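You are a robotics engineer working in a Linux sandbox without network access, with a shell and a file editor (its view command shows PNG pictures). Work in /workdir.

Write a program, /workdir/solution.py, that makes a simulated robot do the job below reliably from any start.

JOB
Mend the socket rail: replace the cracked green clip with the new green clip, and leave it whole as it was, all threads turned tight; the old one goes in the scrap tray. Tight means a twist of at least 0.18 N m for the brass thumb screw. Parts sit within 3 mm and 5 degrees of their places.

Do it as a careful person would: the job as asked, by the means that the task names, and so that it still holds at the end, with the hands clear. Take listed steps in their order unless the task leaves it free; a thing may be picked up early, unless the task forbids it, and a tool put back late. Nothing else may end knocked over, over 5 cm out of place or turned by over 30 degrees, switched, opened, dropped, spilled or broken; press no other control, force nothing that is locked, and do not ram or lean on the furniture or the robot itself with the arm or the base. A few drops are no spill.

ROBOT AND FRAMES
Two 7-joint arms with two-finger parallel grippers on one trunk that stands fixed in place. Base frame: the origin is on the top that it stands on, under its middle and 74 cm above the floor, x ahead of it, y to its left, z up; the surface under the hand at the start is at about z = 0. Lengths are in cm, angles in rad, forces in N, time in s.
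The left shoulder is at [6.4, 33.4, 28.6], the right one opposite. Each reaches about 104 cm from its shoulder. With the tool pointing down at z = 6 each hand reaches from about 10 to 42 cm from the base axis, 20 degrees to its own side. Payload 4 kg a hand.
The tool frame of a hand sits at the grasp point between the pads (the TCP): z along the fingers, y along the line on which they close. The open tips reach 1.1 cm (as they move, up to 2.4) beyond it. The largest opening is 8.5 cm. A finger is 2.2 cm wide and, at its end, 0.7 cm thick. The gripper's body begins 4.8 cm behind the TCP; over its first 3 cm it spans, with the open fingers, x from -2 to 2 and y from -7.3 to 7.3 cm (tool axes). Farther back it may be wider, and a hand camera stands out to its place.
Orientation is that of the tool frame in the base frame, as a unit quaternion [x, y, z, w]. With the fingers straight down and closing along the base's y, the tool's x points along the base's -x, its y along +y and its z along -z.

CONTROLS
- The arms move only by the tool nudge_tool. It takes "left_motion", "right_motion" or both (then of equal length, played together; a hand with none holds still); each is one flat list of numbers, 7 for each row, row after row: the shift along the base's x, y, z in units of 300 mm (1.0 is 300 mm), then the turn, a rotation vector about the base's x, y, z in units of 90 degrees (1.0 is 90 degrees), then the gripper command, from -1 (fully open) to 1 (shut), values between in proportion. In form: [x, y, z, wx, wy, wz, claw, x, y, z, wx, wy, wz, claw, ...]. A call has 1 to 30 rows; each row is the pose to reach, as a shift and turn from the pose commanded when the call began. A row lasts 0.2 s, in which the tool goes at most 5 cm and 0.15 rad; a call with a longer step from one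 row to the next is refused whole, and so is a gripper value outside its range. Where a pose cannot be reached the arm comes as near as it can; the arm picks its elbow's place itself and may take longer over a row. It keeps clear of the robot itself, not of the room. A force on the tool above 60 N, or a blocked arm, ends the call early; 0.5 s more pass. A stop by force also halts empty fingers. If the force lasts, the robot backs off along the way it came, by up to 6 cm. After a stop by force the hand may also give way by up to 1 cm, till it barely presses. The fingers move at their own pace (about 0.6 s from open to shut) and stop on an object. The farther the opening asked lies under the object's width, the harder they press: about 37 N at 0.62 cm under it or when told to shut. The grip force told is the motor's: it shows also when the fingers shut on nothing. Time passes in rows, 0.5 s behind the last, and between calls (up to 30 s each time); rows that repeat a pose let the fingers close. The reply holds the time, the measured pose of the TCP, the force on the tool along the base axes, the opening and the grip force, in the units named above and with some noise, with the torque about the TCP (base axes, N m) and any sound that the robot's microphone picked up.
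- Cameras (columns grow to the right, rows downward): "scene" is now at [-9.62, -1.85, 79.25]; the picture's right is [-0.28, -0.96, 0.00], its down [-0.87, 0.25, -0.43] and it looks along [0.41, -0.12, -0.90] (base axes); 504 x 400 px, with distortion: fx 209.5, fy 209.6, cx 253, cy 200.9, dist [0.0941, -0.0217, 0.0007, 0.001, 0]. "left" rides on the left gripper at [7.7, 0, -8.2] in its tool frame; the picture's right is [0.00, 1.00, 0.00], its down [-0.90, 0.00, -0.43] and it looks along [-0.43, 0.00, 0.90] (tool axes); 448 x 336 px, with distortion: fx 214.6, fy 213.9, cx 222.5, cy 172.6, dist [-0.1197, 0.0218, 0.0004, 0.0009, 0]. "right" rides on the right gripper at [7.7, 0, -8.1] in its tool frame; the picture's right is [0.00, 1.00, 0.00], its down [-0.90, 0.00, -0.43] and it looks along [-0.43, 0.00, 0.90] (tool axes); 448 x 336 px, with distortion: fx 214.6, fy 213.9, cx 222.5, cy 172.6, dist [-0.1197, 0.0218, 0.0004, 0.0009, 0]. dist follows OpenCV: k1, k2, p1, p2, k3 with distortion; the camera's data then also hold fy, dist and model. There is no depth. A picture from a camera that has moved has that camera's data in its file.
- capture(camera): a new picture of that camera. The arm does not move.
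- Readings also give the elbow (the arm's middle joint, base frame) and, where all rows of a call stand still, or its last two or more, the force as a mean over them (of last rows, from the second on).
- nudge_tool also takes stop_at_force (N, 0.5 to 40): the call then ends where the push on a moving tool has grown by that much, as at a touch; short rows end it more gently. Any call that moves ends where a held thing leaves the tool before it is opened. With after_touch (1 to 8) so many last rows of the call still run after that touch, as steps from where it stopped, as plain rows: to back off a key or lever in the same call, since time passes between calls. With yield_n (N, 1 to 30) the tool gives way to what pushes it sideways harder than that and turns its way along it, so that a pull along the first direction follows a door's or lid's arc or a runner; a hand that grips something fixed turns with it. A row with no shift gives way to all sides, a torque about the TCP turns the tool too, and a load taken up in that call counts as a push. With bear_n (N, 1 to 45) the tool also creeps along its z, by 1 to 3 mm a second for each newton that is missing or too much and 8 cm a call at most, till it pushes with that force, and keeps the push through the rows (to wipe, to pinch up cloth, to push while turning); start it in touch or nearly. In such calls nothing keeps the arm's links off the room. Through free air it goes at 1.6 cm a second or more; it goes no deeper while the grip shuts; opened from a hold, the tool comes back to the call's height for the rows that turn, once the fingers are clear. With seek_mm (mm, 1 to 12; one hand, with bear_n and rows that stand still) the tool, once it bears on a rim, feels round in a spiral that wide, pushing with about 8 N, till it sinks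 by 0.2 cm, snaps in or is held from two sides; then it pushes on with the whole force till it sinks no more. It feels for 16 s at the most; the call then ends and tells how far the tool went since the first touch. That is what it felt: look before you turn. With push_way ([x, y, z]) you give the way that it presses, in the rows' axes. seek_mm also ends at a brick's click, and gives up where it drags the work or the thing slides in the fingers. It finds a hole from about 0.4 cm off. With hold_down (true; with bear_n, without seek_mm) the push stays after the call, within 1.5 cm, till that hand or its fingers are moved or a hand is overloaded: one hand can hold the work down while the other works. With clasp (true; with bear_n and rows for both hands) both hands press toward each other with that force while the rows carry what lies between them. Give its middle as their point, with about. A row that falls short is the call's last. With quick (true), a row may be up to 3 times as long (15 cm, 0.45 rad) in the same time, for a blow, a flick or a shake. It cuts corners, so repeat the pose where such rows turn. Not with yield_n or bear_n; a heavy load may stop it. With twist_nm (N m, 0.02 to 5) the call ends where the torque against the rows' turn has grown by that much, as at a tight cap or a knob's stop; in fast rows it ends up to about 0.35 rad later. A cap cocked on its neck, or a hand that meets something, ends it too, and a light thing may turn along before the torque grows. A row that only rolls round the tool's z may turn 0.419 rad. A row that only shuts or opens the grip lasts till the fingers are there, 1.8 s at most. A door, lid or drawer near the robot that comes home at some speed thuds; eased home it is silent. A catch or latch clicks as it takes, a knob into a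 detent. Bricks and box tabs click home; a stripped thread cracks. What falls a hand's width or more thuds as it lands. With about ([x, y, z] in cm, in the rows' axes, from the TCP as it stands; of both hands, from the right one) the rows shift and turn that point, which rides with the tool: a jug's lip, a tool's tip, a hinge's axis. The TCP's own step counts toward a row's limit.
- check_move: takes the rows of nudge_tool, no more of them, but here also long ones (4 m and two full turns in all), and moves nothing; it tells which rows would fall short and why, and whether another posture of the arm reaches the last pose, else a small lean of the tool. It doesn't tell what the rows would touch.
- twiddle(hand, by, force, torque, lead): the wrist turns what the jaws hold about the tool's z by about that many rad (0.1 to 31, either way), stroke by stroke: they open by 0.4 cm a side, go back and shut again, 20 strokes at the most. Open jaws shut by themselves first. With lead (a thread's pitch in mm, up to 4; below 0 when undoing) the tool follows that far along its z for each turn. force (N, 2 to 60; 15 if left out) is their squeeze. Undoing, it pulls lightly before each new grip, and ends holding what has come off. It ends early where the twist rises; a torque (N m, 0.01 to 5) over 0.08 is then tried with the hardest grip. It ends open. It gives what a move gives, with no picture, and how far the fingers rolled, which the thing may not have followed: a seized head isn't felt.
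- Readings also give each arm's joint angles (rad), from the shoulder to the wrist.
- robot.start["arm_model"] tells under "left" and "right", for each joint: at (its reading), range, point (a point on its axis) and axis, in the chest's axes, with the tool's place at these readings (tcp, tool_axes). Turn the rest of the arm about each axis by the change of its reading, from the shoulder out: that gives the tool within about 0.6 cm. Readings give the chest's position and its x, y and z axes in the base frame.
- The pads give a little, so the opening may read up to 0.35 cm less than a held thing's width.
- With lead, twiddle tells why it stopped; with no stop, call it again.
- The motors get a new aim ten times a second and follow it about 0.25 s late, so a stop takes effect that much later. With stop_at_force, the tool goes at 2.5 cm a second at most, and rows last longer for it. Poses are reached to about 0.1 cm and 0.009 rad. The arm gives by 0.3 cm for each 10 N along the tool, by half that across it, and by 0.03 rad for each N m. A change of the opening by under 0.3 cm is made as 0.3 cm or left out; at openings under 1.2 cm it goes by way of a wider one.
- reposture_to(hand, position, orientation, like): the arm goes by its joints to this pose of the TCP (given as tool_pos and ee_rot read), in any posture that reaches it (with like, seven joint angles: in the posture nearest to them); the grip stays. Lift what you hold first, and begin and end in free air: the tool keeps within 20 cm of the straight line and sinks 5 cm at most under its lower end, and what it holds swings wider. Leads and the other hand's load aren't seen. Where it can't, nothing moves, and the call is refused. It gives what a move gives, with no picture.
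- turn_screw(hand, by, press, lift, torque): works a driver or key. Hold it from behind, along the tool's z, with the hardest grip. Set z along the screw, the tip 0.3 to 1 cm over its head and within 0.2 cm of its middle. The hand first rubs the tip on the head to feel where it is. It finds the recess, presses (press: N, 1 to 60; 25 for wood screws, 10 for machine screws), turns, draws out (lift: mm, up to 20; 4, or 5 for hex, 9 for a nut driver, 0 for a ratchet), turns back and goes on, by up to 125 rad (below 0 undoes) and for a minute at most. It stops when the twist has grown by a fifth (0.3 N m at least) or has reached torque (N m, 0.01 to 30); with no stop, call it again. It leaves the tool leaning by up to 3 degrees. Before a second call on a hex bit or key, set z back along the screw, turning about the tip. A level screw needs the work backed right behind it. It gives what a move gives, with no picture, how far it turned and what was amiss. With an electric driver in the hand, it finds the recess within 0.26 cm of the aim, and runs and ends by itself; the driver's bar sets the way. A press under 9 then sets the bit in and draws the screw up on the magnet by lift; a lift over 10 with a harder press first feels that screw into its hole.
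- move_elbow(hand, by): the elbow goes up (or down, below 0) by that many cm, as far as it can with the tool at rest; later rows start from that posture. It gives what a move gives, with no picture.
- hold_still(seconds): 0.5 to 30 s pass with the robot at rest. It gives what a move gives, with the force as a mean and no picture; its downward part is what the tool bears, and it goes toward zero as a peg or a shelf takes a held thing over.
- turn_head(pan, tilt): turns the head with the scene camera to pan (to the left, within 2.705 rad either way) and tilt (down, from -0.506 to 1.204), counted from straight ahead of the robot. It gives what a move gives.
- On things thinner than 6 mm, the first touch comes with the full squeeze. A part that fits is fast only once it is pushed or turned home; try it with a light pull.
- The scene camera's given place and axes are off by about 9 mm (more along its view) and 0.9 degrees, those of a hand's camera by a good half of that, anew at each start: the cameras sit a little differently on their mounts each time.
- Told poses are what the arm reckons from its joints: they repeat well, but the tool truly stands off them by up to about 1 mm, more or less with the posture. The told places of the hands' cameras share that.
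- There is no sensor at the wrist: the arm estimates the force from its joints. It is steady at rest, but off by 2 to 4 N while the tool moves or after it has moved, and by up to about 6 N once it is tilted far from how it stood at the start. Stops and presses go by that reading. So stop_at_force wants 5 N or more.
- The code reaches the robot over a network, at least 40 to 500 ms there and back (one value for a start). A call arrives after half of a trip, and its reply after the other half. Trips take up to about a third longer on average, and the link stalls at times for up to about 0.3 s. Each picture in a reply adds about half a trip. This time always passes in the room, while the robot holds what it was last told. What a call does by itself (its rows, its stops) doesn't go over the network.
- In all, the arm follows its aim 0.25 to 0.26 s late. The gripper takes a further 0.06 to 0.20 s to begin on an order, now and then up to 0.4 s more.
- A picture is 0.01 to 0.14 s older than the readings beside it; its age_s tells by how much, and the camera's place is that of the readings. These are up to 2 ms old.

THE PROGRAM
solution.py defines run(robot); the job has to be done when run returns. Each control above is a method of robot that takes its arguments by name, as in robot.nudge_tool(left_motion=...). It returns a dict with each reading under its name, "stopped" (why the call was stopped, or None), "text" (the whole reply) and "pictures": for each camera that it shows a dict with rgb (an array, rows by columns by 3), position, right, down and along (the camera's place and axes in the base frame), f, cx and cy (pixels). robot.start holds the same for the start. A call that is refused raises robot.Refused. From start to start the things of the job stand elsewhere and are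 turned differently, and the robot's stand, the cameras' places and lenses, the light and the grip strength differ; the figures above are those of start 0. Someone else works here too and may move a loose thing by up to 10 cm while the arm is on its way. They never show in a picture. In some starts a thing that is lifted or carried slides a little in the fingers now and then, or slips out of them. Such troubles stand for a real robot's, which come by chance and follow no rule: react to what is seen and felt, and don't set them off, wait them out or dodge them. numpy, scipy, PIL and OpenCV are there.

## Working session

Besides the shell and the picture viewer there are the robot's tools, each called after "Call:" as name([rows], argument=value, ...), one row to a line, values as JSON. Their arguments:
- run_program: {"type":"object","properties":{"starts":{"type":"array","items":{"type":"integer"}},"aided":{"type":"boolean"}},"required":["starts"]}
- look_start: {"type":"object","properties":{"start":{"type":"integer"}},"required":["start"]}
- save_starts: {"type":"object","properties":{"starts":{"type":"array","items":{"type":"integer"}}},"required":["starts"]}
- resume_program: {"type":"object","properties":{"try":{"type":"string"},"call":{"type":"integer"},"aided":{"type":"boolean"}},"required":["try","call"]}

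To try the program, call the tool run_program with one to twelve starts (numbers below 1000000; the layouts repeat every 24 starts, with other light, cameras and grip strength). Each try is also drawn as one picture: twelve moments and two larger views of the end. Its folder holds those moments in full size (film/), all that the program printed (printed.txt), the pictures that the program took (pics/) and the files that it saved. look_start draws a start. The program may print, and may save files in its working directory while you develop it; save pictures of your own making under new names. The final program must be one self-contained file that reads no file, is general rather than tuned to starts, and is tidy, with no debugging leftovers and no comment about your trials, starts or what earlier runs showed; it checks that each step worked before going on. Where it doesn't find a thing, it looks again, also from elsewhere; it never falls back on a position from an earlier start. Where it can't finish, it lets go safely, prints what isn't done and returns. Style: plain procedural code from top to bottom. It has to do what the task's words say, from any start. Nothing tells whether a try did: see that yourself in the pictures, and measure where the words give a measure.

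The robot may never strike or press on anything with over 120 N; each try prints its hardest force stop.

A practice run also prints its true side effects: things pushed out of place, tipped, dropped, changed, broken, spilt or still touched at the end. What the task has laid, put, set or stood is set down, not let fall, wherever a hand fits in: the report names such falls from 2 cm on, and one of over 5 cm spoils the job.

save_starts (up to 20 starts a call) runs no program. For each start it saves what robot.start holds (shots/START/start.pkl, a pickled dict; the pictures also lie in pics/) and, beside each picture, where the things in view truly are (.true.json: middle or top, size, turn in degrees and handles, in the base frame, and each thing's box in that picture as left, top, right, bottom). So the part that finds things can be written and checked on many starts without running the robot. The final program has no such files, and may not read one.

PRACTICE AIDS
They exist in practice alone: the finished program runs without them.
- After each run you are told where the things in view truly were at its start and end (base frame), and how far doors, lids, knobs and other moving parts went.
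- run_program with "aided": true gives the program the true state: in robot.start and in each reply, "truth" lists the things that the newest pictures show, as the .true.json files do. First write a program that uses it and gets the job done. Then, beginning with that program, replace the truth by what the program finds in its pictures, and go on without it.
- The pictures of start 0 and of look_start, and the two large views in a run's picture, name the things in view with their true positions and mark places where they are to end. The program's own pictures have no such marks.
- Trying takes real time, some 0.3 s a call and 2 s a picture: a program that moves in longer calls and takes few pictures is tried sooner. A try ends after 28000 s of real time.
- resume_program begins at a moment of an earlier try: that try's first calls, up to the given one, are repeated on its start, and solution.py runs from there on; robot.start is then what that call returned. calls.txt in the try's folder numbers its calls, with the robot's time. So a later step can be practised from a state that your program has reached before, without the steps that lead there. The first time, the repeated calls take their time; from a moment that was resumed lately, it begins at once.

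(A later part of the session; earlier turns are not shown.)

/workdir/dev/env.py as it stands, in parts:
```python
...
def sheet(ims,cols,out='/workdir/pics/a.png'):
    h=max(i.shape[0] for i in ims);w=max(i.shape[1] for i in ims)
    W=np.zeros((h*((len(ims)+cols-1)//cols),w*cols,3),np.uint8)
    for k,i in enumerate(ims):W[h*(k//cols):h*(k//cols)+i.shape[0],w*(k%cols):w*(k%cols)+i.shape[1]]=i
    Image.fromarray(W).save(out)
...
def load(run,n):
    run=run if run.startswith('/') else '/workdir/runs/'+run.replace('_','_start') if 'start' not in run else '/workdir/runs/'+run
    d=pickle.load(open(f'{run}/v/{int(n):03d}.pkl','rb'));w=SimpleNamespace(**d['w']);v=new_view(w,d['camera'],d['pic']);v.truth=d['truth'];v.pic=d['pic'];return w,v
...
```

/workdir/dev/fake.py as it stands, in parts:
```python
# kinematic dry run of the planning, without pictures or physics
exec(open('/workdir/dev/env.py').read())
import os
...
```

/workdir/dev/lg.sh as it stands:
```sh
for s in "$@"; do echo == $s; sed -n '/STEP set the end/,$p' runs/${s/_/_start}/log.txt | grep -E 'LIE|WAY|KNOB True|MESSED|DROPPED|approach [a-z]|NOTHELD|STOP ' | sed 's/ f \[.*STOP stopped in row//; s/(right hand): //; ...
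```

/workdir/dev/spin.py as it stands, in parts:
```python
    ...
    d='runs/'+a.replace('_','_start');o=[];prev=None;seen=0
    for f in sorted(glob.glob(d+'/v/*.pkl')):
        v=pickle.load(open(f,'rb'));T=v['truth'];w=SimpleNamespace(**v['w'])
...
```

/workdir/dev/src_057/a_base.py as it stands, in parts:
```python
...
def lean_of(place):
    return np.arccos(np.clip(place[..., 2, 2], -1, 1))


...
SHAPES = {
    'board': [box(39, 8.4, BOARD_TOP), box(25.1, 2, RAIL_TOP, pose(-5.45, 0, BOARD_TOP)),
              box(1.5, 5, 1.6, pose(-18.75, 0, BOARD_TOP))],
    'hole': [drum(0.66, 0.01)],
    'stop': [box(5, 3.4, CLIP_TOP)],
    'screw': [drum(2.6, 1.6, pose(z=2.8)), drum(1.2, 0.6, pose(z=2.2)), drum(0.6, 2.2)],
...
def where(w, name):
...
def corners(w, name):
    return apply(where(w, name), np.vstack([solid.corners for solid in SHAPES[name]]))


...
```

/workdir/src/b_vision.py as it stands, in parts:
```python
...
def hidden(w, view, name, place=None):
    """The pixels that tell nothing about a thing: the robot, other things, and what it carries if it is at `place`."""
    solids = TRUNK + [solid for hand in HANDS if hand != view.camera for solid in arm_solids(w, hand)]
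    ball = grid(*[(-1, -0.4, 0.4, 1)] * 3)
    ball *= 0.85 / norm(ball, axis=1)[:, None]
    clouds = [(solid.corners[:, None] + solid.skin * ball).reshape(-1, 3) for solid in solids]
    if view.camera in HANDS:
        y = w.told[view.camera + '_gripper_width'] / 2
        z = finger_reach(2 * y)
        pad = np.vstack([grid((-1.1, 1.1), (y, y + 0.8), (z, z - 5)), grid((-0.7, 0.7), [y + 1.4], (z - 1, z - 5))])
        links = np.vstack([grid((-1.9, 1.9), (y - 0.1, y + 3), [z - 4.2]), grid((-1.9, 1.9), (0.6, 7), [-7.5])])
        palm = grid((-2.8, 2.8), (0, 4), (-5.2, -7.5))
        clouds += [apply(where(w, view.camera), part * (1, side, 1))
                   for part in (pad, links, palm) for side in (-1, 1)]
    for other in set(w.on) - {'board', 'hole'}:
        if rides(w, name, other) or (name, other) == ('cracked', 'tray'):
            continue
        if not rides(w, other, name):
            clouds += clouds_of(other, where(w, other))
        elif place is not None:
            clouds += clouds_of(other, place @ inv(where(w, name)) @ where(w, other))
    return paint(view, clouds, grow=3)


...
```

Call:
run_program(starts=[592,586,594,595,572], aided=true)

```text
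start 592: the program ran to its end; ended at 831 s after 288 calls; force stops 0; side effects: none; picture: runs/059_start592/film.png
truly, at the start (base frame, cm): socket rail board middle [42.0, 34.4, 1.9], turned -133.0 degrees; red clip middle [52.9, 46.2, 3.6], turned -133.0 degrees; red-banded socket middle [52.9, 46.2, 5.6], turned -133.0 degrees; white clip middle [50.3, 43.4, 3.6], turned -133.0 degrees; white-banded socket middle [50.3, 43.4, 5.6], turned -133.0 degrees; yellow clip middle [47.7, 40.6, 3.6], turned -133.0 degrees; yellow-banded socket middle [47.7, 40.6, 5.6], turned -133.0 degrees; green clip middle [33.6, 51.3, 1.4], turned -142.0 degrees; green-banded socket middle [45.1, 37.8, 5.6], turned -133.0 degrees; orange clip middle [42.5, 35.0, 3.6], turned -133.0 degrees; orange-banded socket middle [42.5, 35.0, 5.6], turned -133.0 degrees; blue clip middle [40.0, 32.2, 3.6], turned -133.0 degrees; blue-banded socket middle [40.0, 32.2, 5.6], turned -133.0 degrees; end stop middle [36.9, 28.9, 3.0], turned -133.0 degrees; brass thumb screw middle [36.2, 28.1, 3.8], turned -133.0 degrees; cracked green clip middle [45.1, 37.8, 3.6], turned -133.0 degrees
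truly, at the end (base frame, cm): socket rail board middle [41.8, 34.4, 1.9], turned -133.0 degrees; red clip middle [52.8, 46.1, 3.6], turned -133.0 degrees; red-banded socket middle [52.8, 46.1, 5.6], turned -133.0 degrees; white clip middle [50.2, 43.3, 3.6], turned -133.0 degrees; white-banded socket middle [50.2, 43.3, 5.6], turned -133.0 degrees; yellow clip middle [47.6, 40.6, 3.6], turned -133.0 degrees; yellow-banded socket middle [47.6, 40.6, 5.6], turned -133.0 degrees; green clip middle [45.0, 37.8, 3.6], turned -133.0 degrees; green-banded socket middle [45.0, 37.9, 5.6], turned -133.0 degrees; orange clip middle [42.4, 35.1, 3.6], turned -133.0 degrees; orange-banded socket middle [42.3, 35.1, 5.6], turned -133.0 degrees; blue clip middle [39.8, 32.2, 3.6], turned -133.0 degrees; blue-banded socket middle [39.8, 32.3, 5.6], turned -133.0 degrees; end stop middle [36.8, 29.0, 3.0], turned -133.0 degrees; brass thumb screw middle [35.9, 28.2, 3.8], turned 6.0 degrees; cracked green clip middle [17.6, 18.9, 1.8], turned -143.0 degrees
The socket rail is mended.

start 586: the program ran to its end; ended at 686 s after 303 calls; force stops 0; side effects: none; picture: runs/059_start586/film.png
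truly, at the start (base frame, cm): socket rail board middle [30.8, -28.1, 1.9], turned -29.0 degrees; red clip middle [16.7, -20.3, 3.6], turned -29.0 degrees; red-banded socket middle [16.7, -20.3, 5.6], turned -29.0 degrees; white clip middle [20.1, -22.1, 3.6], turned -29.0 degrees; white-banded socket middle [20.1, -22.1, 5.6], turned -29.0 degrees; yellow clip middle [23.4, -24.0, 3.6], turned -29.0 degrees; yellow-banded socket middle [23.4, -24.0, 5.6], turned -29.0 degrees; green clip middle [1.9, -19.6, 1.4], turned -38.0 degrees; green-banded socket middle [26.7, -25.8, 5.6], turned -29.0 degrees; orange clip middle [30.1, -27.6, 3.6], turned -29.0 degrees; orange-banded socket middle [30.1, -27.6, 5.6], turned -29.0 degrees; blue clip middle [33.4, -29.5, 3.6], turned -29.0 degrees; blue-banded socket middle [33.4, -29.5, 5.6], turned -29.0 degrees; end stop middle [37.3, -31.6, 3.0], turned -29.0 degrees; brass thumb screw middle [38.3, -32.2, 3.8], turned -29.0 degrees; cracked green clip middle [26.7, -25.8, 3.6], turned -29.0 degrees
truly, at the end (base frame, cm): socket rail board middle [30.8, -28.1, 1.9], turned -29.0 degrees; red clip middle [16.7, -20.3, 3.6], turned -29.0 degrees; red-banded socket middle [16.7, -20.3, 5.6], turned -29.0 degrees; white clip middle [20.1, -22.1, 3.6], turned -29.0 degrees; white-banded socket middle [20.1, -22.1, 5.6], turned -29.0 degrees; yellow clip middle [23.4, -24.0, 3.6], turned -29.0 degrees; yellow-banded socket middle [23.4, -24.0, 5.6], turned -29.0 degrees; green clip middle [40.4, -19.9, 1.4], turned -179.0 degrees; green-banded socket middle [39.4, -32.8, 4.0], turned -15.0 degrees; orange clip middle [43.2, -35.1, 3.6], turned -29.0 degrees; orange-banded socket middle [43.3, -35.1, 5.6], turned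 -29.0 degrees; blue clip middle [46.8, -37.0, 3.6], turned -29.0 degrees; blue-banded socket middle [46.8, -37.0, 5.6], turned -29.0 degrees; end stop middle [42.4, -44.4, 0.8], turned -29.0 degrees; brass thumb screw middle [43.1, -44.9, 2.2], turned 118.0 degrees; cracked green clip middle [39.9, -23.3, 1.4], turned 1.0 degrees
Stopped because the green socket cannot be brought to its place. Not done: move the socket to the new clip; scrap the cracked clip; slide the clips on; put the end stop back; tighten the thumb screw; check the rail; take the hands clear

start 594: the program ran to its end; ended at 856 s after 361 calls; force stops 0; side effects: none; picture: runs/059_start594/film.png
truly, at the start (base frame, cm): socket rail board middle [25.6, 24.8, 1.9], turned -119.0 degrees; red clip middle [33.3, 38.9, 3.6], turned -119.0 degrees; red-banded socket middle [33.3, 38.9, 5.6], turned -119.0 degrees; white clip middle [31.5, 35.6, 3.6], turned -119.0 degrees; white-banded socket middle [31.5, 35.6, 5.6], turned -119.0 degrees; yellow clip middle [29.6, 32.3, 3.6], turned -119.0 degrees; yellow-banded socket middle [29.6, 32.3, 5.6], turned -119.0 degrees; green clip middle [21.9, 50.8, 1.4], turned -64.0 degrees; green-banded socket middle [27.8, 28.9, 5.6], turned -119.0 degrees; orange clip middle [26.0, 25.6, 3.6], turned -119.0 degrees; orange-banded socket middle [26.0, 25.6, 5.6], turned -119.0 degrees; blue clip middle [24.1, 22.3, 3.6], turned -119.0 degrees; blue-banded socket middle [24.1, 22.3, 5.6], turned -119.0 degrees; end stop middle [22.0, 18.4, 3.0], turned -119.0 degrees; brass thumb screw middle [21.5, 17.4, 3.8], turned -119.0 degrees; cracked green clip middle [27.8, 28.9, 3.6], turned -119.0 degrees
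truly, at the end (base frame, cm): socket rail board middle [25.9, 25.6, 1.9], turned -119.0 degrees; red clip middle [33.7, 39.7, 3.6], turned -119.0 degrees; red-banded socket middle [33.7, 39.7, 5.6], turned -119.0 degrees; white clip middle [31.9, 36.4, 3.6], turned -119.0 degrees; white-banded socket middle [31.9, 36.4, 5.6], turned -118.0 degrees; yellow clip middle [30.1, 33.0, 3.6], turned -119.0 degrees; yellow-banded socket middle [30.1, 33.0, 5.6], turned -119.0 degrees; green clip middle [28.2, 29.7, 3.6], turned -119.0 degrees; green-banded socket middle [28.2, 29.7, 5.6], turned -117.0 degrees; orange clip middle [26.4, 26.4, 3.6], turned -119.0 degrees; orange-banded socket middle [26.5, 26.4, 5.6], turned -118.0 degrees; blue clip middle [24.6, 23.0, 3.6], turned -119.0 degrees; blue-banded socket middle [24.7, 23.1, 5.6], turned -119.0 degrees; end stop middle [24.3, 17.2, 3.0], turned -125.0 degrees; brass thumb screw middle [23.7, 15.9, 4.3], turned -110.0 degrees; cracked green clip middle [15.4, -13.0, 1.8], turned -30.0 degrees
Stopped because the thumb screw has got out of the fingers. Not done: tighten the thumb screw; check the rail; take the hands clear

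start 595: the program ran to its end; ended at 1033 s after 350 calls; force stops 0; side effects: none; picture: runs/059_start595/film.png
truly, at the start (base frame, cm): socket rail board middle [22.5, -32.8, 1.9], turned -41.0 degrees; red clip middle [10.4, -22.3, 3.6], turned -41.0 degrees; red-banded socket middle [10.4, -22.3, 5.6], turned -41.0 degrees; white clip middle [13.3, -24.8, 3.6], turned -41.0 degrees; white-banded socket middle [13.3, -24.8, 5.6], turned -41.0 degrees; yellow clip middle [16.1, -27.3, 3.6], turned -41.0 degrees; yellow-banded socket middle [16.1, -27.3, 5.6], turned -41.0 degrees; green clip middle [-3.5, -14.6, 1.4], turned -69.0 degrees; green-banded socket middle [19.0, -29.8, 5.6], turned -41.0 degrees; orange clip middle [21.9, -32.3, 3.6], turned -41.0 degrees; orange-banded socket middle [21.9, -32.3, 5.6], turned -41.0 degrees; blue clip middle [24.8, -34.8, 3.6], turned -41.0 degrees; blue-banded socket middle [24.8, -34.8, 5.6], turned -41.0 degrees; end stop middle [28.1, -37.7, 3.0], turned -41.0 degrees; brass thumb screw middle [28.9, -38.4, 3.8], turned -41.0 degrees; cracked green clip middle [19.0, -29.8, 3.6], turned -41.0 degrees
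truly, at the end (base frame, cm): socket rail board middle [22.4, -32.8, 1.9], turned -41.0 degrees; red clip middle [10.3, -22.2, 3.6], turned -41.0 degrees; red-banded socket middle [10.3, -22.2, 5.6], turned -41.0 degrees; white clip middle [13.2, -24.7, 3.6], turned -41.0 degrees; white-banded socket middle [13.2, -24.7, 5.6], turned -41.0 degrees; yellow clip middle [16.0, -27.2, 3.6], turned -41.0 degrees; yellow-banded socket middle [16.0, -27.2, 5.6], turned -41.0 degrees; green clip middle [18.9, -29.7, 3.6], turned -41.0 degrees; green-banded socket middle [18.9, -29.7, 5.6], turned -42.0 degrees; orange clip middle [21.8, -32.2, 3.6], turned -41.0 degrees; orange-banded socket middle [21.8, -32.2, 5.6], turned -41.0 degrees; blue clip middle [24.6, -34.7, 3.6], turned -41.0 degrees; blue-banded socket middle [24.6, -34.8, 5.6], turned -42.0 degrees; end stop middle [27.9, -37.7, 3.0], turned -41.0 degrees; brass thumb screw middle [28.8, -38.4, 3.8], turned 108.0 degrees; cracked green clip middle [48.6, -54.9, 1.8], turned -45.0 degrees
The socket rail is mended.

start 572: the program ran to its end; ended at 884 s after 294 calls; force stops 0; side effects: none; picture: runs/059_start572/film.png
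truly, at the start (base frame, cm): socket rail board middle [23.4, -31.9, 1.9], turned -41.0 degrees; red clip middle [11.3, -21.3, 3.6], turned -41.0 degrees; red-banded socket middle [11.3, -21.3, 5.6], turned -41.0 degrees; white clip middle [14.1, -23.8, 3.6], turned -41.0 degrees; white-banded socket middle [14.1, -23.8, 5.6], turned -41.0 degrees; yellow clip middle [17.0, -26.3, 3.6], turned -41.0 degrees; yellow-banded socket middle [17.0, -26.3, 5.6], turned -41.0 degrees; green clip middle [-5.1, -23.0, 1.4], turned -24.0 degrees; green-banded socket middle [19.9, -28.8, 5.6], turned -41.0 degrees; orange clip middle [22.7, -31.3, 3.6], turned -41.0 degrees; orange-banded socket middle [22.7, -31.3, 5.6], turned -41.0 degrees; blue clip middle [25.6, -33.8, 3.6], turned -41.0 degrees; blue-banded socket middle [25.6, -33.8, 5.6], turned -41.0 degrees; end stop middle [28.9, -36.8, 3.0], turned -41.0 degrees; brass thumb screw middle [29.8, -37.5, 3.8], turned -41.0 degrees; cracked green clip middle [19.9, -28.8, 3.6], turned -41.0 degrees
truly, at the end (base frame, cm): socket rail board middle [23.2, -32.0, 1.9], turned -42.0 degrees; red clip middle [11.2, -21.3, 3.6], turned -42.0 degrees; red-banded socket middle [11.2, -21.3, 5.6], turned -42.0 degrees; white clip middle [14.0, -23.8, 3.6], turned -42.0 degrees; white-banded socket middle [14.0, -23.8, 5.6], turned -42.0 degrees; yellow clip middle [16.9, -26.3, 3.6], turned -42.0 degrees; yellow-banded socket middle [16.8, -26.3, 5.6], turned -42.0 degrees; green clip middle [19.7, -28.9, 3.6], turned -42.0 degrees; green-banded socket middle [19.7, -28.8, 5.6], turned -42.0 degrees; orange clip middle [22.5, -31.4, 3.6], turned -42.0 degrees; orange-banded socket middle [22.5, -31.4, 5.6], turned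 -42.0 degrees; blue clip middle [25.4, -33.9, 3.6], turned -42.0 degrees; blue-banded socket middle [25.3, -34.0, 5.6], turned -42.0 degrees; end stop middle [28.6, -36.9, 3.0], turned -42.0 degrees; brass thumb screw middle [29.5, -37.6, 3.8], turned 121.0 degrees; cracked green clip middle [48.7, -55.1, 1.8], turned -45.0 degrees
The socket rail is mended.
```

```bash
cd /workdir; cp dev/solution_057.py solution.py; bash dev/lg.sh 059_586 059_594 059_592 059_595 059_572 | cut -c1-1100; sed -n '/STEP move the socket/,$p' runs/059_start586/log.txt | head -34 | cut -c1-175
```

```text
== 059_586
stop (R0, 0)|blue (R0, 0)|orange (R0, 0)|cracked (L0, 9)|new (L180, 0)|#134 l bring_over/travel [10.45, -14.32, 5.27] 7 the held thing left the tool; the commanded po|NOTHELD new 2.48|v32 new 0.097 l 3 T( 0, -29.0)|new (L180, 0)|green socket (L-90, 11)|#205 l set_down/lower [40.19, -24.43, 6.8] 8 force|#208 l set_down/lower [40.16, -24.64, 6.74] 7 force|#211 l set_down/lower [40.1, -24.21, 6.69] 8 force|#214 l set_down/lower [40.34, -24.46, 6.59] 8 force|#217 l set_down/lower [39.87, -24.5, 6.6] 8 force|#220 l set_down/lower [40.11, -24.96, 6.58] 8 force|#223 l set_down/lower [40.2, -23.81, 6.59] 7 force|#226 l set_down/lower [40.12, -25.29, 6.58] 9 force|#229 l set_down/lower [40.16, -23.64, 6.59] 8 force|#235 l set_down/lower [40.13, -24.04, 6.59] 6 force|#238 l set_down/lower [40.17, -24.42, 6.58] 8 force|#241 l set_down/lower [40.15, -23.86, 6.57] 8 force|#244 l set_down/lower [40.45, -24.02, 6.58] 8 force|#247 l set_down/lower [39.85, -24.08, 6.57] 8 force|#250 l set_down/lower [40.15, -24.67, 6.57] 8 force|#253 l set_down/lower [40.18, -23.58, 6.56] 8 force|#256 l set_down/lowe
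== 059_594
stop (R180, 0)|blue (R180, 9)|orange (R180, 0)|cracked (R180, 0)|new (L0, 9)|#155 l bring_over/travel [32.74, 51.08, 4.5] 9 the held thing left the tool; the commanded pose|NOTHELD new 2.57|v36 new 0.103 l 2 T( 0, -58.0)|new (L0, 0)|green socket (L-45, 11)|cracked (L180, 9)|new (R180, 0)|orange (R180, 0)|blue (R180, 0)|stop (R180, 0)|#311 r set_down/lower [19.58, 14.02, 5.07] 8 force|stop (R180, 0)|screw (R180, 0)|#358 twidd r screw_in/twiddle [21.39, 17.65, 7.21] f [-0.6, 0.7, 0.6] w 0.0 28.7 sw6 q7 -1.10 S|#359 r run/let_go [21.39, 17.68, 6.18] 6 force
== 059_592
stop (R180, 0)|blue (R180, 9)|orange (R180, 17)|cracked (L180, 0)|new (L180, 0)|green socket (L135, 0)|#154 l set_down/lower [35.24, 40.75, 6.34] 7 force|cracked (R180, 0)|#177 r set_down/lower [17.7, 18.93, 3.44] 16 force|new (L180, 0)|orange (L180, 0)|blue (L180, 0)|stop (R180, 0)|screw (R180, 0)|#276 twidd r screw_in/twiddle [35.95, 28.2, 6.47] f [1.6, 0.3, 0.2] w 3.93 0.0 sw-7 q7 -0.24 ST|#278 twidd r screw_in/twiddle [35.95, 28.21, 6.47] f [0.4, -0.6, -0.2] w 3.93 0.0 sw-22 q7 1.20
== 059_595
stop (R0, 0)|blue (R0, -26)|orange (R0, -26)|cracked None|cracked (L0, 0)|cracked (L0, 9)|cracked (L0, 17)|new (L0, 0)|green socket (L-45, 11)|cracked (R0, 0)|new (R0, 0)|new (R0, -26)|orange (R0, -26)|blue (R0, -17)|stop (R0, 0)|#310 r set_down/lower [31.93, -41.13, 4.77] 8 force|screw (R0, 0)|#335 twidd r screw_in/twiddle [28.85, -38.42, 6.41] f [-1.2, -2.2, -0.9] w 3.8 0.0 sw22 q7 -1.7|#338 twidd r screw_in/twiddle [28.82, -38.41, 6.42] f [0.1, -2.9, -0.8] w 3.8 0.0 sw-0 q7 0.30 
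== 059_572
stop (R0, 0)|blue (R0, -26)|orange (L0, 17)|cracked (L0, 9)|new (L180, 0)|green socket (L-45, 11)|cracked (R0, 0)|new (R0, 0)|new (L0, 9)|orange (L0, 17)|blue (R0, -17)|stop (R0, 0)|screw (R0, 0)|#279 twidd r screw_in/twiddle [29.61, -37.6, 6.48] f [0.5, -0.6, -1.0] w 3.81 0.1 sw21 q7 -1.77|#282 twidd r screw_in/twiddle [29.58, -37.6, 6.5] f [-0.2, -1.6, -0.6] w 3.81 0.0 sw-2 q7 0.40 
 500.8 STEP move the socket to the new clip call 187
 500.8 CARRY green socket
 503.6    #188 nudge l approach/travel [39.89, -27.78, 11.14] f [0.2, 0.8, -1.0] w 4.72 0.1 sw20 q7 1.68  
 506.2    #189 nudge l approach/travel [39.44, -31.4, 13.3] f [-0.1, -0.2, 0.0] w 4.72 0.1 sw18 q7 1.02  
 508.0    #190 nudge l travel/set_jaws [39.44, -31.4, 13.31] f [-0.1, -0.3, 0.0] w 3.53 0.1 sw18 q7 1.02  
 508.0   see v37 l board ok [0.99] at [30.92, -28.16, 0.0] y-29.0 ERR [0.12, -0.06] dz 0.00 dyaw -0.0 tilt 0
 508.0   see v37 l cracked ok [0.85] at [9.71, 0.09, 2.2] y0.0 ERR [0.25, 0.11] dz 0.00 dyaw -0.0 tilt 0
 509.4    #192 nudge l take/approach [40.07, -31.66, 13.39] f [-0.2, -1.1, 0.2] w 3.53 0.1 sw18 q7 1.02  
 512.9    #193 nudge l take/approach [39.47, -32.79, 7.51] f [0.4, -0.5, 0.9] w 3.53 0.1 sw18 q7 1.02  
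 512.9 approach green socket ('left', -90, 11)
 514.5    #194 nudge l take/set_jaws [39.48, -32.8, 7.54] f [0.7, -1.0, 1.5] w 2.24 35.1 sw18 q7 1.02  
 514.5   inhand v38
 516.6    #196 nudge l carry/set_down [39.4, -32.8, 9.8] f [-0.6, -0.5, 0.1] w 2.24 34.8 sw18 q7 1.02  
 518.9    #197 nudge l bring_over/travel [40.18, -28.01, 8.88] f [0.3, -1.2, 1.7] w 2.24 34.6 sw16 q7 1.05  
 520.7    #198 nudge l bring_over/travel [40.51, -23.13, 7.47] f [0.4, -0.5, -1.2] w 2.24 34.7 sw15 q7 1.10  
 520.7   inhand v39
 520.7   see v40 l board ok [0.93] at [30.89, -28.07, 0.0] y-29.1 ERR [0.09, 0.03] dz 0.00 dyaw -0.1 tilt 0
 520.7   see v40 l new ok [0.51, 0.69, 0.71, 0.95, 0.95, 0.71, 0.71, 0.95, 0.95] at [6.07, 7.99, 0.0] y27.0 ERR [-0.32, -3.45] dz 0.00 dyaw -1.2 tilt 0
 523.8    #201 nudge l bring_over/travel [40.08, -23.84, 7.56] f [1.1, -0.2, -0.8] w 2.24 34.6 sw8 q7 0.64  
 523.8   inhand v41
 523.8   see v42 l board ok [0.93] at [30.9, -28.05, 0.0] y-29.1 ERR [0.1, 0.05] dz 0.00 dyaw -0.1 tilt 0
 523.8   see v42 l new ok [0.97] at [6.42, 7.44, 0.0] y27.9 ERR [-0.27, -4.08] dz 0.00 dyaw -0.3 tilt 0
 525.4    #204 nudge l lower/settle [40.16, -24.38, 7.53] f [0.6, -0.3, 0.3] w 2.24 34.3 sw7 q7 0.62  
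 527.6    #205 nudge l set_down/lower [40.19, -24.43, 6.8] f [0.6, -0.7, 0.2] w 2.24 34.3 sw8 q7 0.62 STOP stopped in row 8 (left hand): the force on the tool changed by as mu
 527.6 SHORT [1.527, 0.002]
 528.9    #206 nudge l set_down/lower [40.12, -24.33, 7.63] f [-0.9, -0.9, -0.8] w 2.24 34.9 sw8 q7 0.62  
 530.0    #207 nudge l lower/settle [40.15, -24.67, 7.56] f [-0.3, -0.5, -1.1] w 2.24 34.3 sw8 q7 0.62  
 531.9    #208 nudge l set_down/lower [40.16, -24.64, 6.74] f [-0.5, -0.6, 0.0] w 2.24 34.2 sw8 q7 0.61 STOP stopped in row 7 (left hand): the force on the tool changed by as 
 531.9 SHORT [1.466, 0.007]
 533.2    #209 nudge l set_down/lower [40.1, -24.65, 7.59] f [0.6, -0.1, -0.6] w 2.24 34.5 sw8 q7 0.61  
 534.2    #210 nudge l lower/settle [40.08, -24.12, 7.59] f [0.1, -1.0, -0.8] w 2.24 34.5 sw8 q7 0.62  
 536.5    #211 nudge l set_down/lower [40.1, -24.21, 6.69] f [0.6, -0.3, 0.3] w 2.24 34.4 sw8 q7 0.62 STOP stopped in row 8 (left hand): the force on the tool changed by as mu
 536.5 SHORT [1.419, 0.012]
 537.7    #212 nudge l set_down/lower [40.2, -24.02, 7.55] f [0.7, -1.2, -0.5] w 2.24 34.1 sw8 q7 0.61  
```

```bash
cd /workdir; cat > dev/vv.py <<'E'
# vv.py run n n n : logged views, cropped, with the true places of a few things
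exec(open('/workdir/dev/env.py').read())
import os
ims=[]
for n in sys.argv[2:]:
    w,v=load(sys.argv[1],n);im=cv2.resize(((v.rgb/255)**.75*255).astype(np.uint8)[100:300,120:330],None,fx=1.5,fy=1.5,interpolation=cv2.INTER_CUBIC);cv2.putText(im,n,(4,16),0,.55,(255,0,255),2);ims.append(im)
    print(n,[(k[:9],v.truth[k]['centre'],v.truth[k]['tilt'],v.truth[k]['yaw']) for k in os.environ.get('T','').split(',') if k in v.truth])
sheet(ims,min(len(ims),4))
E
T='cracked green clip,green clip,green-banded socket' python dev/vv.py 059_586 37 38 39 42; sed -n '/STEP put the end/,$p' runs/059_start594/log.txt | tail -42 | grep -v -E 'board ok|off \[' | sed 's/ sw.*q7 [-0-9.]*//; s/nudge //' | cut -c1-190
```

```text
37 [('cracked g', [39.2, -32.9, 3.6], 0, -29.0), ('green cli', [40.3, -23.4, 1.4], 0, 151.0), ('green-ban', [39.2, -32.9, 5.6], 0, -29.0)]
38 [('cracked g', [39.3, -32.9, 3.6], 0, -29.0), ('green cli', [40.3, -23.4, 1.4], 0, 151.0), ('green-ban', [39.3, -32.9, 5.6], 0, -29.0)]
39 [('cracked g', [40.0, -24.0, 1.4], 0, -2.0), ('green cli', [40.4, -20.6, 1.4], 0, 179.0), ('green-ban', [40.2, -23.5, 4.3], 15, -26.0)]
42 [('cracked g', [40.0, -24.7, 1.4], 0, -1.0), ('green cli', [40.4, -20.6, 1.4], 0, 179.0), ('green-ban', [40.0, -24.3, 4.3], 16, 2.0)]
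 790.8   see v76 r screw ok [0.89] at [14.4, 0.09, 2.2] y-5.9 ERR [-0.07, -0.31] dz 0.70 dyaw 40.3 tilt 24
 790.8 CARRY stop
 793.6    #332 r approach/travel [19.37, 13.9, 10.72] f [0.5, 0.4, 0.3] w 4.72 0.1  
 793.6   see v77 r stop ok [0.89] at [12.73, -0.08, 2.2] y0.6 ERR [-0.03, -0.06] dz 0.00 dyaw -0.2 tilt 7
 795.2    #334 r take/approach [19.37, 13.88, 10.71] f [1.2, 0.6, 0.7] w 4.72 0.0  
 798.6    #335 r take/approach [19.37, 13.81, 4.7] f [-0.3, -0.1, 1.7] w 4.72 0.1  
 798.6 approach stop ('right', 180, 0)
 800.8    #336 r take/set_jaws [19.37, 13.82, 4.73] f [-0.3, 0.0, 1.7] w 3.4 28.1  
 800.8   inhand v78
 802.9    #338 r carry/set_down [19.34, 13.8, 6.44] f [-0.9, -0.1, -0.5] w 3.4 27.3  
 804.7    #339 r bring_over/travel [19.53, 13.95, 6.43] f [-0.9, -0.7, 1.4] w 3.4 27.7  
 804.7   inhand v79
 807.9    #342 r set_down/lower [19.51, 13.94, 4.84] f [-1.4, 1.0, 3.8] w 3.4 27.9  
 809.7    #343 r withdraw/set_jaws [19.51, 13.94, 4.76] f [-1.5, 0.5, 2.4] w 4.72 0.0  
 811.6    #344 r release/withdraw [19.49, 13.87, 10.8] f [-1.3, 1.0, 1.1] w 4.72 0.0  
 811.6   see v81 r stop ok [0.91] at [12.64, -0.07, 2.2] y-0.1 ERR [-0.07, -0.07] dz 0.00 dyaw 0.0 tilt 10
 811.6   see v82 r screw ok [0.83] at [14.25, 0.03, 2.2] y-9.5 ERR [-0.16, -0.24] dz 0.80 dyaw 38.6 tilt 27
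 811.6 STEP tighten the thumb screw call 346
 814.7    #347 r approach/travel [18.76, 12.46, 12.93] f [1.1, 0.5, 0.4] w 4.72 0.0  
 816.5    #348 r travel/set_jaws [18.76, 12.47, 12.93] f [1.1, 0.5, 0.4] w 3.93 0.1  
 816.5   see v83 r screw ok [0.86] at [14.21, 0.07, 2.2] y-1.1 ERR [-0.1, -0.23] dz 0.80 dyaw 47.0 tilt 27
 818.4    #350 r take/approach [18.81, 12.45, 13.1] f [1.0, -0.2, 0.1] w 3.93 0.0  
 821.9    #351 r take/approach [18.81, 12.5, 7.03] f [-0.9, 0.9, 1.7] w 3.93 0.0  
 821.9 approach screw ('right', 180, 0)
 823.9    #352 r take/set_jaws [18.82, 12.51, 7.06] f [-0.9, 1.0, 1.7] w 2.57 35.5  
 823.9   inhand v84
 825.6    #354 r g/tighten_screw [18.8, 12.5, 7.35] f [-0.5, 0.4, 0.1] w 2.57 35.2  
 829.5    #355 r tighten_screw/push_screw [21.31, 17.25, 7.19] f [-3.1, -5.5, 0.5] w 2.57 35.4  
 831.3    #356 r tighten_screw/push_screw [21.42, 17.43, 7.03] f [-4.0, -6.8, 1.5] w 2.57 35.0  
 834.3    #357 r tighten_screw/screw_in [21.32, 17.74, 7.26] f [-4.7, -3.6, 7.0] w 2.57 35.3  
 849.9    #358 twidd r screw_in/twiddle [21.39, 17.65, 7.21] f [-0.6, 0.7, 0.6] w 0.0 28.7 STOP the grip shut on nothing !! ['fingers rolled: 0.541', 'strokes: 1', 'stopped: the grip shut on
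 852.0    #359 r run/let_go [21.39, 17.68, 6.18] f [-0.1, 0.5, 2.9] w 0.0 28.9 STOP stopped in row 6 (right hand): the force on the tool changed by as much as was asked; the commanded pose n
 852.0 SHORT [3.98, 0.005]
 853.8    #360 r withdraw/set_jaws [21.43, 17.6, 6.21] f [-0.9, 1.1, 3.3] w 1.29 0.1  
 855.5    #361 r let_go/withdraw [21.34, 17.56, 12.21] f [-0.2, -0.2, -0.6] w 1.29 0.1  
```

View /workdir/pics/a.png

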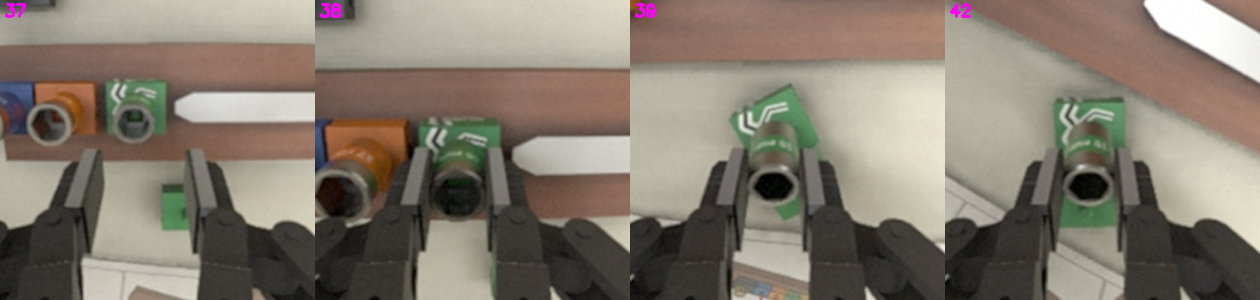

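```bash
cd /workdir; cat > dev/inhand.py <<'E'
exec(open('/workdir/dev/env.py').read())
TN={'cracked': 'cracked green clip', 'new': 'green clip', 'stop': 'end stop','green socket':'green-banded socket','screw':'brass thumb screw'}
out=[]
for r in sorted(glob.glob('/workdir/runs/0[2-9]*')):
    for f in sorted(glob.glob(r+'/v/*.pkl')):
        try: d=pickle.load(open(f,'rb'));w=SimpleNamespace(**d['w'])
        except Exception: continue
        for n in TN:
            if w.on.get(n)==d['camera'] and TN[n] in d['truth']:
                t=d['truth'][TN[n]];P=where(w,n);m=P[:3,3]+P[:3,2]*max(x.corners[:,2].max() for x in SHAPES[n])/2
                T=where(w,d['camera']);e=np.array(t['centre'])-m;ax=np.cross(T[:3,1],(0,0,-1))
                out.append(dict(run=r.split('/')[-1].replace('start',''),n=int(f[-7:-4]),name=n,x=e@ax,y=e@T[:3,1],z=e[2],tilt=t['tilt'],lean=np.degrees(lean_of(P)),width=w.told[d['camera']+'_gripper_width']))
pickle.dump(out,open('/workdir/dev/inhand.pkl','wb'))
from collections import Counter
print(Counter(o['name'] for o in out),len({o['run'] for o in out}))
for n in TN:
    print(n,' | '.join('%s:%d x%.1f z%.1f t%d'%(o['run'],o['n'],o['x'],o['z'],o['tilt']) for o in out if o['name']==n and o['lean']<3 and not '052'<=o['run']<'057' and (abs(o['x'])>.45 or abs(o['z'])>.3 or o['tilt']>5))[:1500])
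E
python dev/inhand.py
```

```text
Counter({'stop': 275, 'new': 137, 'screw': 124, 'green socket': 86, 'cracked': 70}) 79
cracked 030_375:38 x-0.1 z-0.5 t0 | 030_375:39 x-0.1 z-0.5 t0 | 059_592:39 x-0.1 z-0.4 t0 | 059_592:40 x-0.1 z-0.5 t0
new 027_241:35 x-0.1 z-0.5 t0 | 030_361:43 x-0.7 z0.1 t1 | 030_361:44 x-0.7 z0.1 t1 | 030_368:49 x0.2 z0.2 t121 | 030_368:56 x-0.2 z-0.2 t140 | 030_368:57 x-0.2 z-0.2 t140 | 030_368:66 x0.1 z-0.1 t141 | 030_368:67 x0.1 z-0.1 t141 | 031_368:9 x0.1 z-0.4 t1 | 031_368:10 x0.1 z-0.4 t1
stop 040_500:22 x-0.0 z0.4 t10 | 040_500:29 x-0.2 z0.3 t5 | 059_594:79 x0.1 z0.3 t7 | 059_594:80 x0.1 z0.3 t7
green socket 024_100:34 x0.6 z0.0 t0 | 024_100:35 x0.6 z0.0 t0 | 024_113:33 x0.7 z-0.0 t0 | 024_113:34 x0.7 z-0.0 t0 | 059_586:39 x0.2 z-1.3 t15 | 059_586:40 x0.2 z-1.3 t15 | 059_586:41 x0.2 z-1.4 t16 | 059_586:42 x0.2 z-1.4 t16 | 059_586:43 x-0.2 z-1.3 t0 | 059_586:44 x-0.2 z-1.3 t0 | 059_586:45 x-0.2 z-1.3 t1
screw 024_103:12 x-0.1 z-0.3 t0
```

```bash
cd /workdir; sed -n '/STEP put the end/,$p' runs/059_start594/log.txt | head -36 | grep -v -E 'board ok|off \[' | sed 's/ sw.*q7 [-0-9.]*//; s/nudge //; s/^ *[0-9.]* *//' | cut -c1-120; T='end stop,brass thumb screw' python dev/vv.py 059_594 66 67 69 72 73 75 84 | cut -c1-130
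```

```text
STEP put the end stop back call 297
CARRY stop
#298 r approach/travel [24.74, 8.43, 10.88] f [-0.9, 0.6, -0.3] w 4.72 0.0  
#299 r approach/travel [24.56, 5.06, 8.52] f [-1.0, 0.0, 1.0] w 4.72 0.1  
see v65 r stop ok [0.94] at [17.84, 8.72, 0.0] y0.6 ERR [-0.02, 0.04] dz 0.00 dyaw 0.3 tilt 0
#301 r take/approach [24.65, 5.11, 8.54] f [-1.0, 0.3, 0.7] w 4.72 0.1  
#302 r take/approach [24.47, 5.04, 2.51] f [-0.2, -0.6, 0.5] w 4.72 0.1  
approach stop ('right', 180, 0)
#303 r take/set_jaws [24.49, 5.04, 2.53] f [-0.1, -0.5, 0.8] w 3.4 28.3  
inhand v66
#305 r carry/set_down [24.52, 5.03, 4.21] f [1.1, -0.1, -0.7] w 3.4 28.1  
#306 r bring_over/travel [23.14, 7.98, 6.52] f [0.3, -0.7, 0.5] w 3.4 28.1  
#307 r bring_over/travel [19.53, 13.88, 6.48] f [0.2, 0.1, 0.9] w 3.4 28.0  
inhand v67
#310 r lower/settle [19.51, 13.99, 6.43] f [0.2, 0.2, 0.5] w 3.4 27.7  
#311 r set_down/lower [19.58, 14.02, 5.07] f [1.7, -0.1, 1.7] w 3.4 28.1 STOP stopped in row 8 (right hand): the force o
SHORT [0.349, 0.005]
#312 r withdraw/set_jaws [19.58, 14.02, 5.07] f [1.9, -0.2, 1.2] w 4.72 0.0  
#313 r release/withdraw [19.59, 14.05, 11.07] f [-0.9, 0.7, 0.2] w 4.72 0.0  
see v69 r stop ok [0.99] at [12.49, -0.06, 2.2] y-0.1 ERR [0.0, 0.05] dz 0.00 dyaw 0.0 tilt 4
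see v70 r screw ok [0.92] at [14.05, 0.06, 2.2] y-30.3 ERR [-0.05, -0.07] dz 0.60 dyaw 16.8 tilt 20
CARRY stop
#316 r approach/travel [19.48, 14.01, 10.81] f [-0.9, 0.4, 0.6] w 4.72 0.0  
see v71 r stop ok [1.0] at [12.49, -0.06, 2.2] y-0.2 ERR [-0.0, 0.04] dz -0.00 dyaw -0.1 tilt 4
#318 r take/approach [19.54, 14.02, 10.66] f [-0.5, 0.8, 0.8] w 4.72 0.0  
#319 r take/approach [19.47, 14.04, 4.69] f [0.6, 0.6, 0.8] w 4.72 0.0  
approach stop ('right', 180, 0)
#320 r take/set_jaws [19.47, 14.05, 4.73] f [0.3, 0.6, 1.0] w 3.43 30.0  
inhand v72
#322 r carry/set_down [19.43, 14.07, 6.41] f [0.7, 0.2, -0.9] w 3.43 29.9  
#323 r bring_over/travel [19.58, 13.96, 6.41] f [0.7, 0.0, -1.4] w 3.43 30.0  
66 [('end stop', [24.5, 5.0, 0.8], 0, -118.0), ('brass thu', [24.0, 4.0, 2.2], 0, 18.0)]
67 [('end stop', [19.5, 13.9, 4.6], 4, -119.0), ('brass thu', [19.0, 12.9, 5.3], 4, 17.0)]
69 [('end stop', [19.5, 14.0, 3.2], 4, -119.0), ('brass thu', [18.9, 12.7, 4.3], 20, 14.0)]
72 [('end stop', [19.5, 14.0, 3.2], 3, -119.0), ('brass thu', [18.9, 12.7, 4.3], 20, 15.0)]
73 [('end stop', [19.5, 13.9, 4.8], 3, -118.0), ('brass thu', [19.1, 13.0, 5.6], 3, 18.0)]
75 [('end stop', [19.4, 13.9, 3.3], 7, -118.0), ('brass thu', [18.8, 12.6, 4.3], 24, 15.0)]
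84 [('end stop', [19.5, 14.0, 3.4], 10, -119.0), ('brass thu', [18.9, 12.7, 4.3], 27, 13.0)]
```

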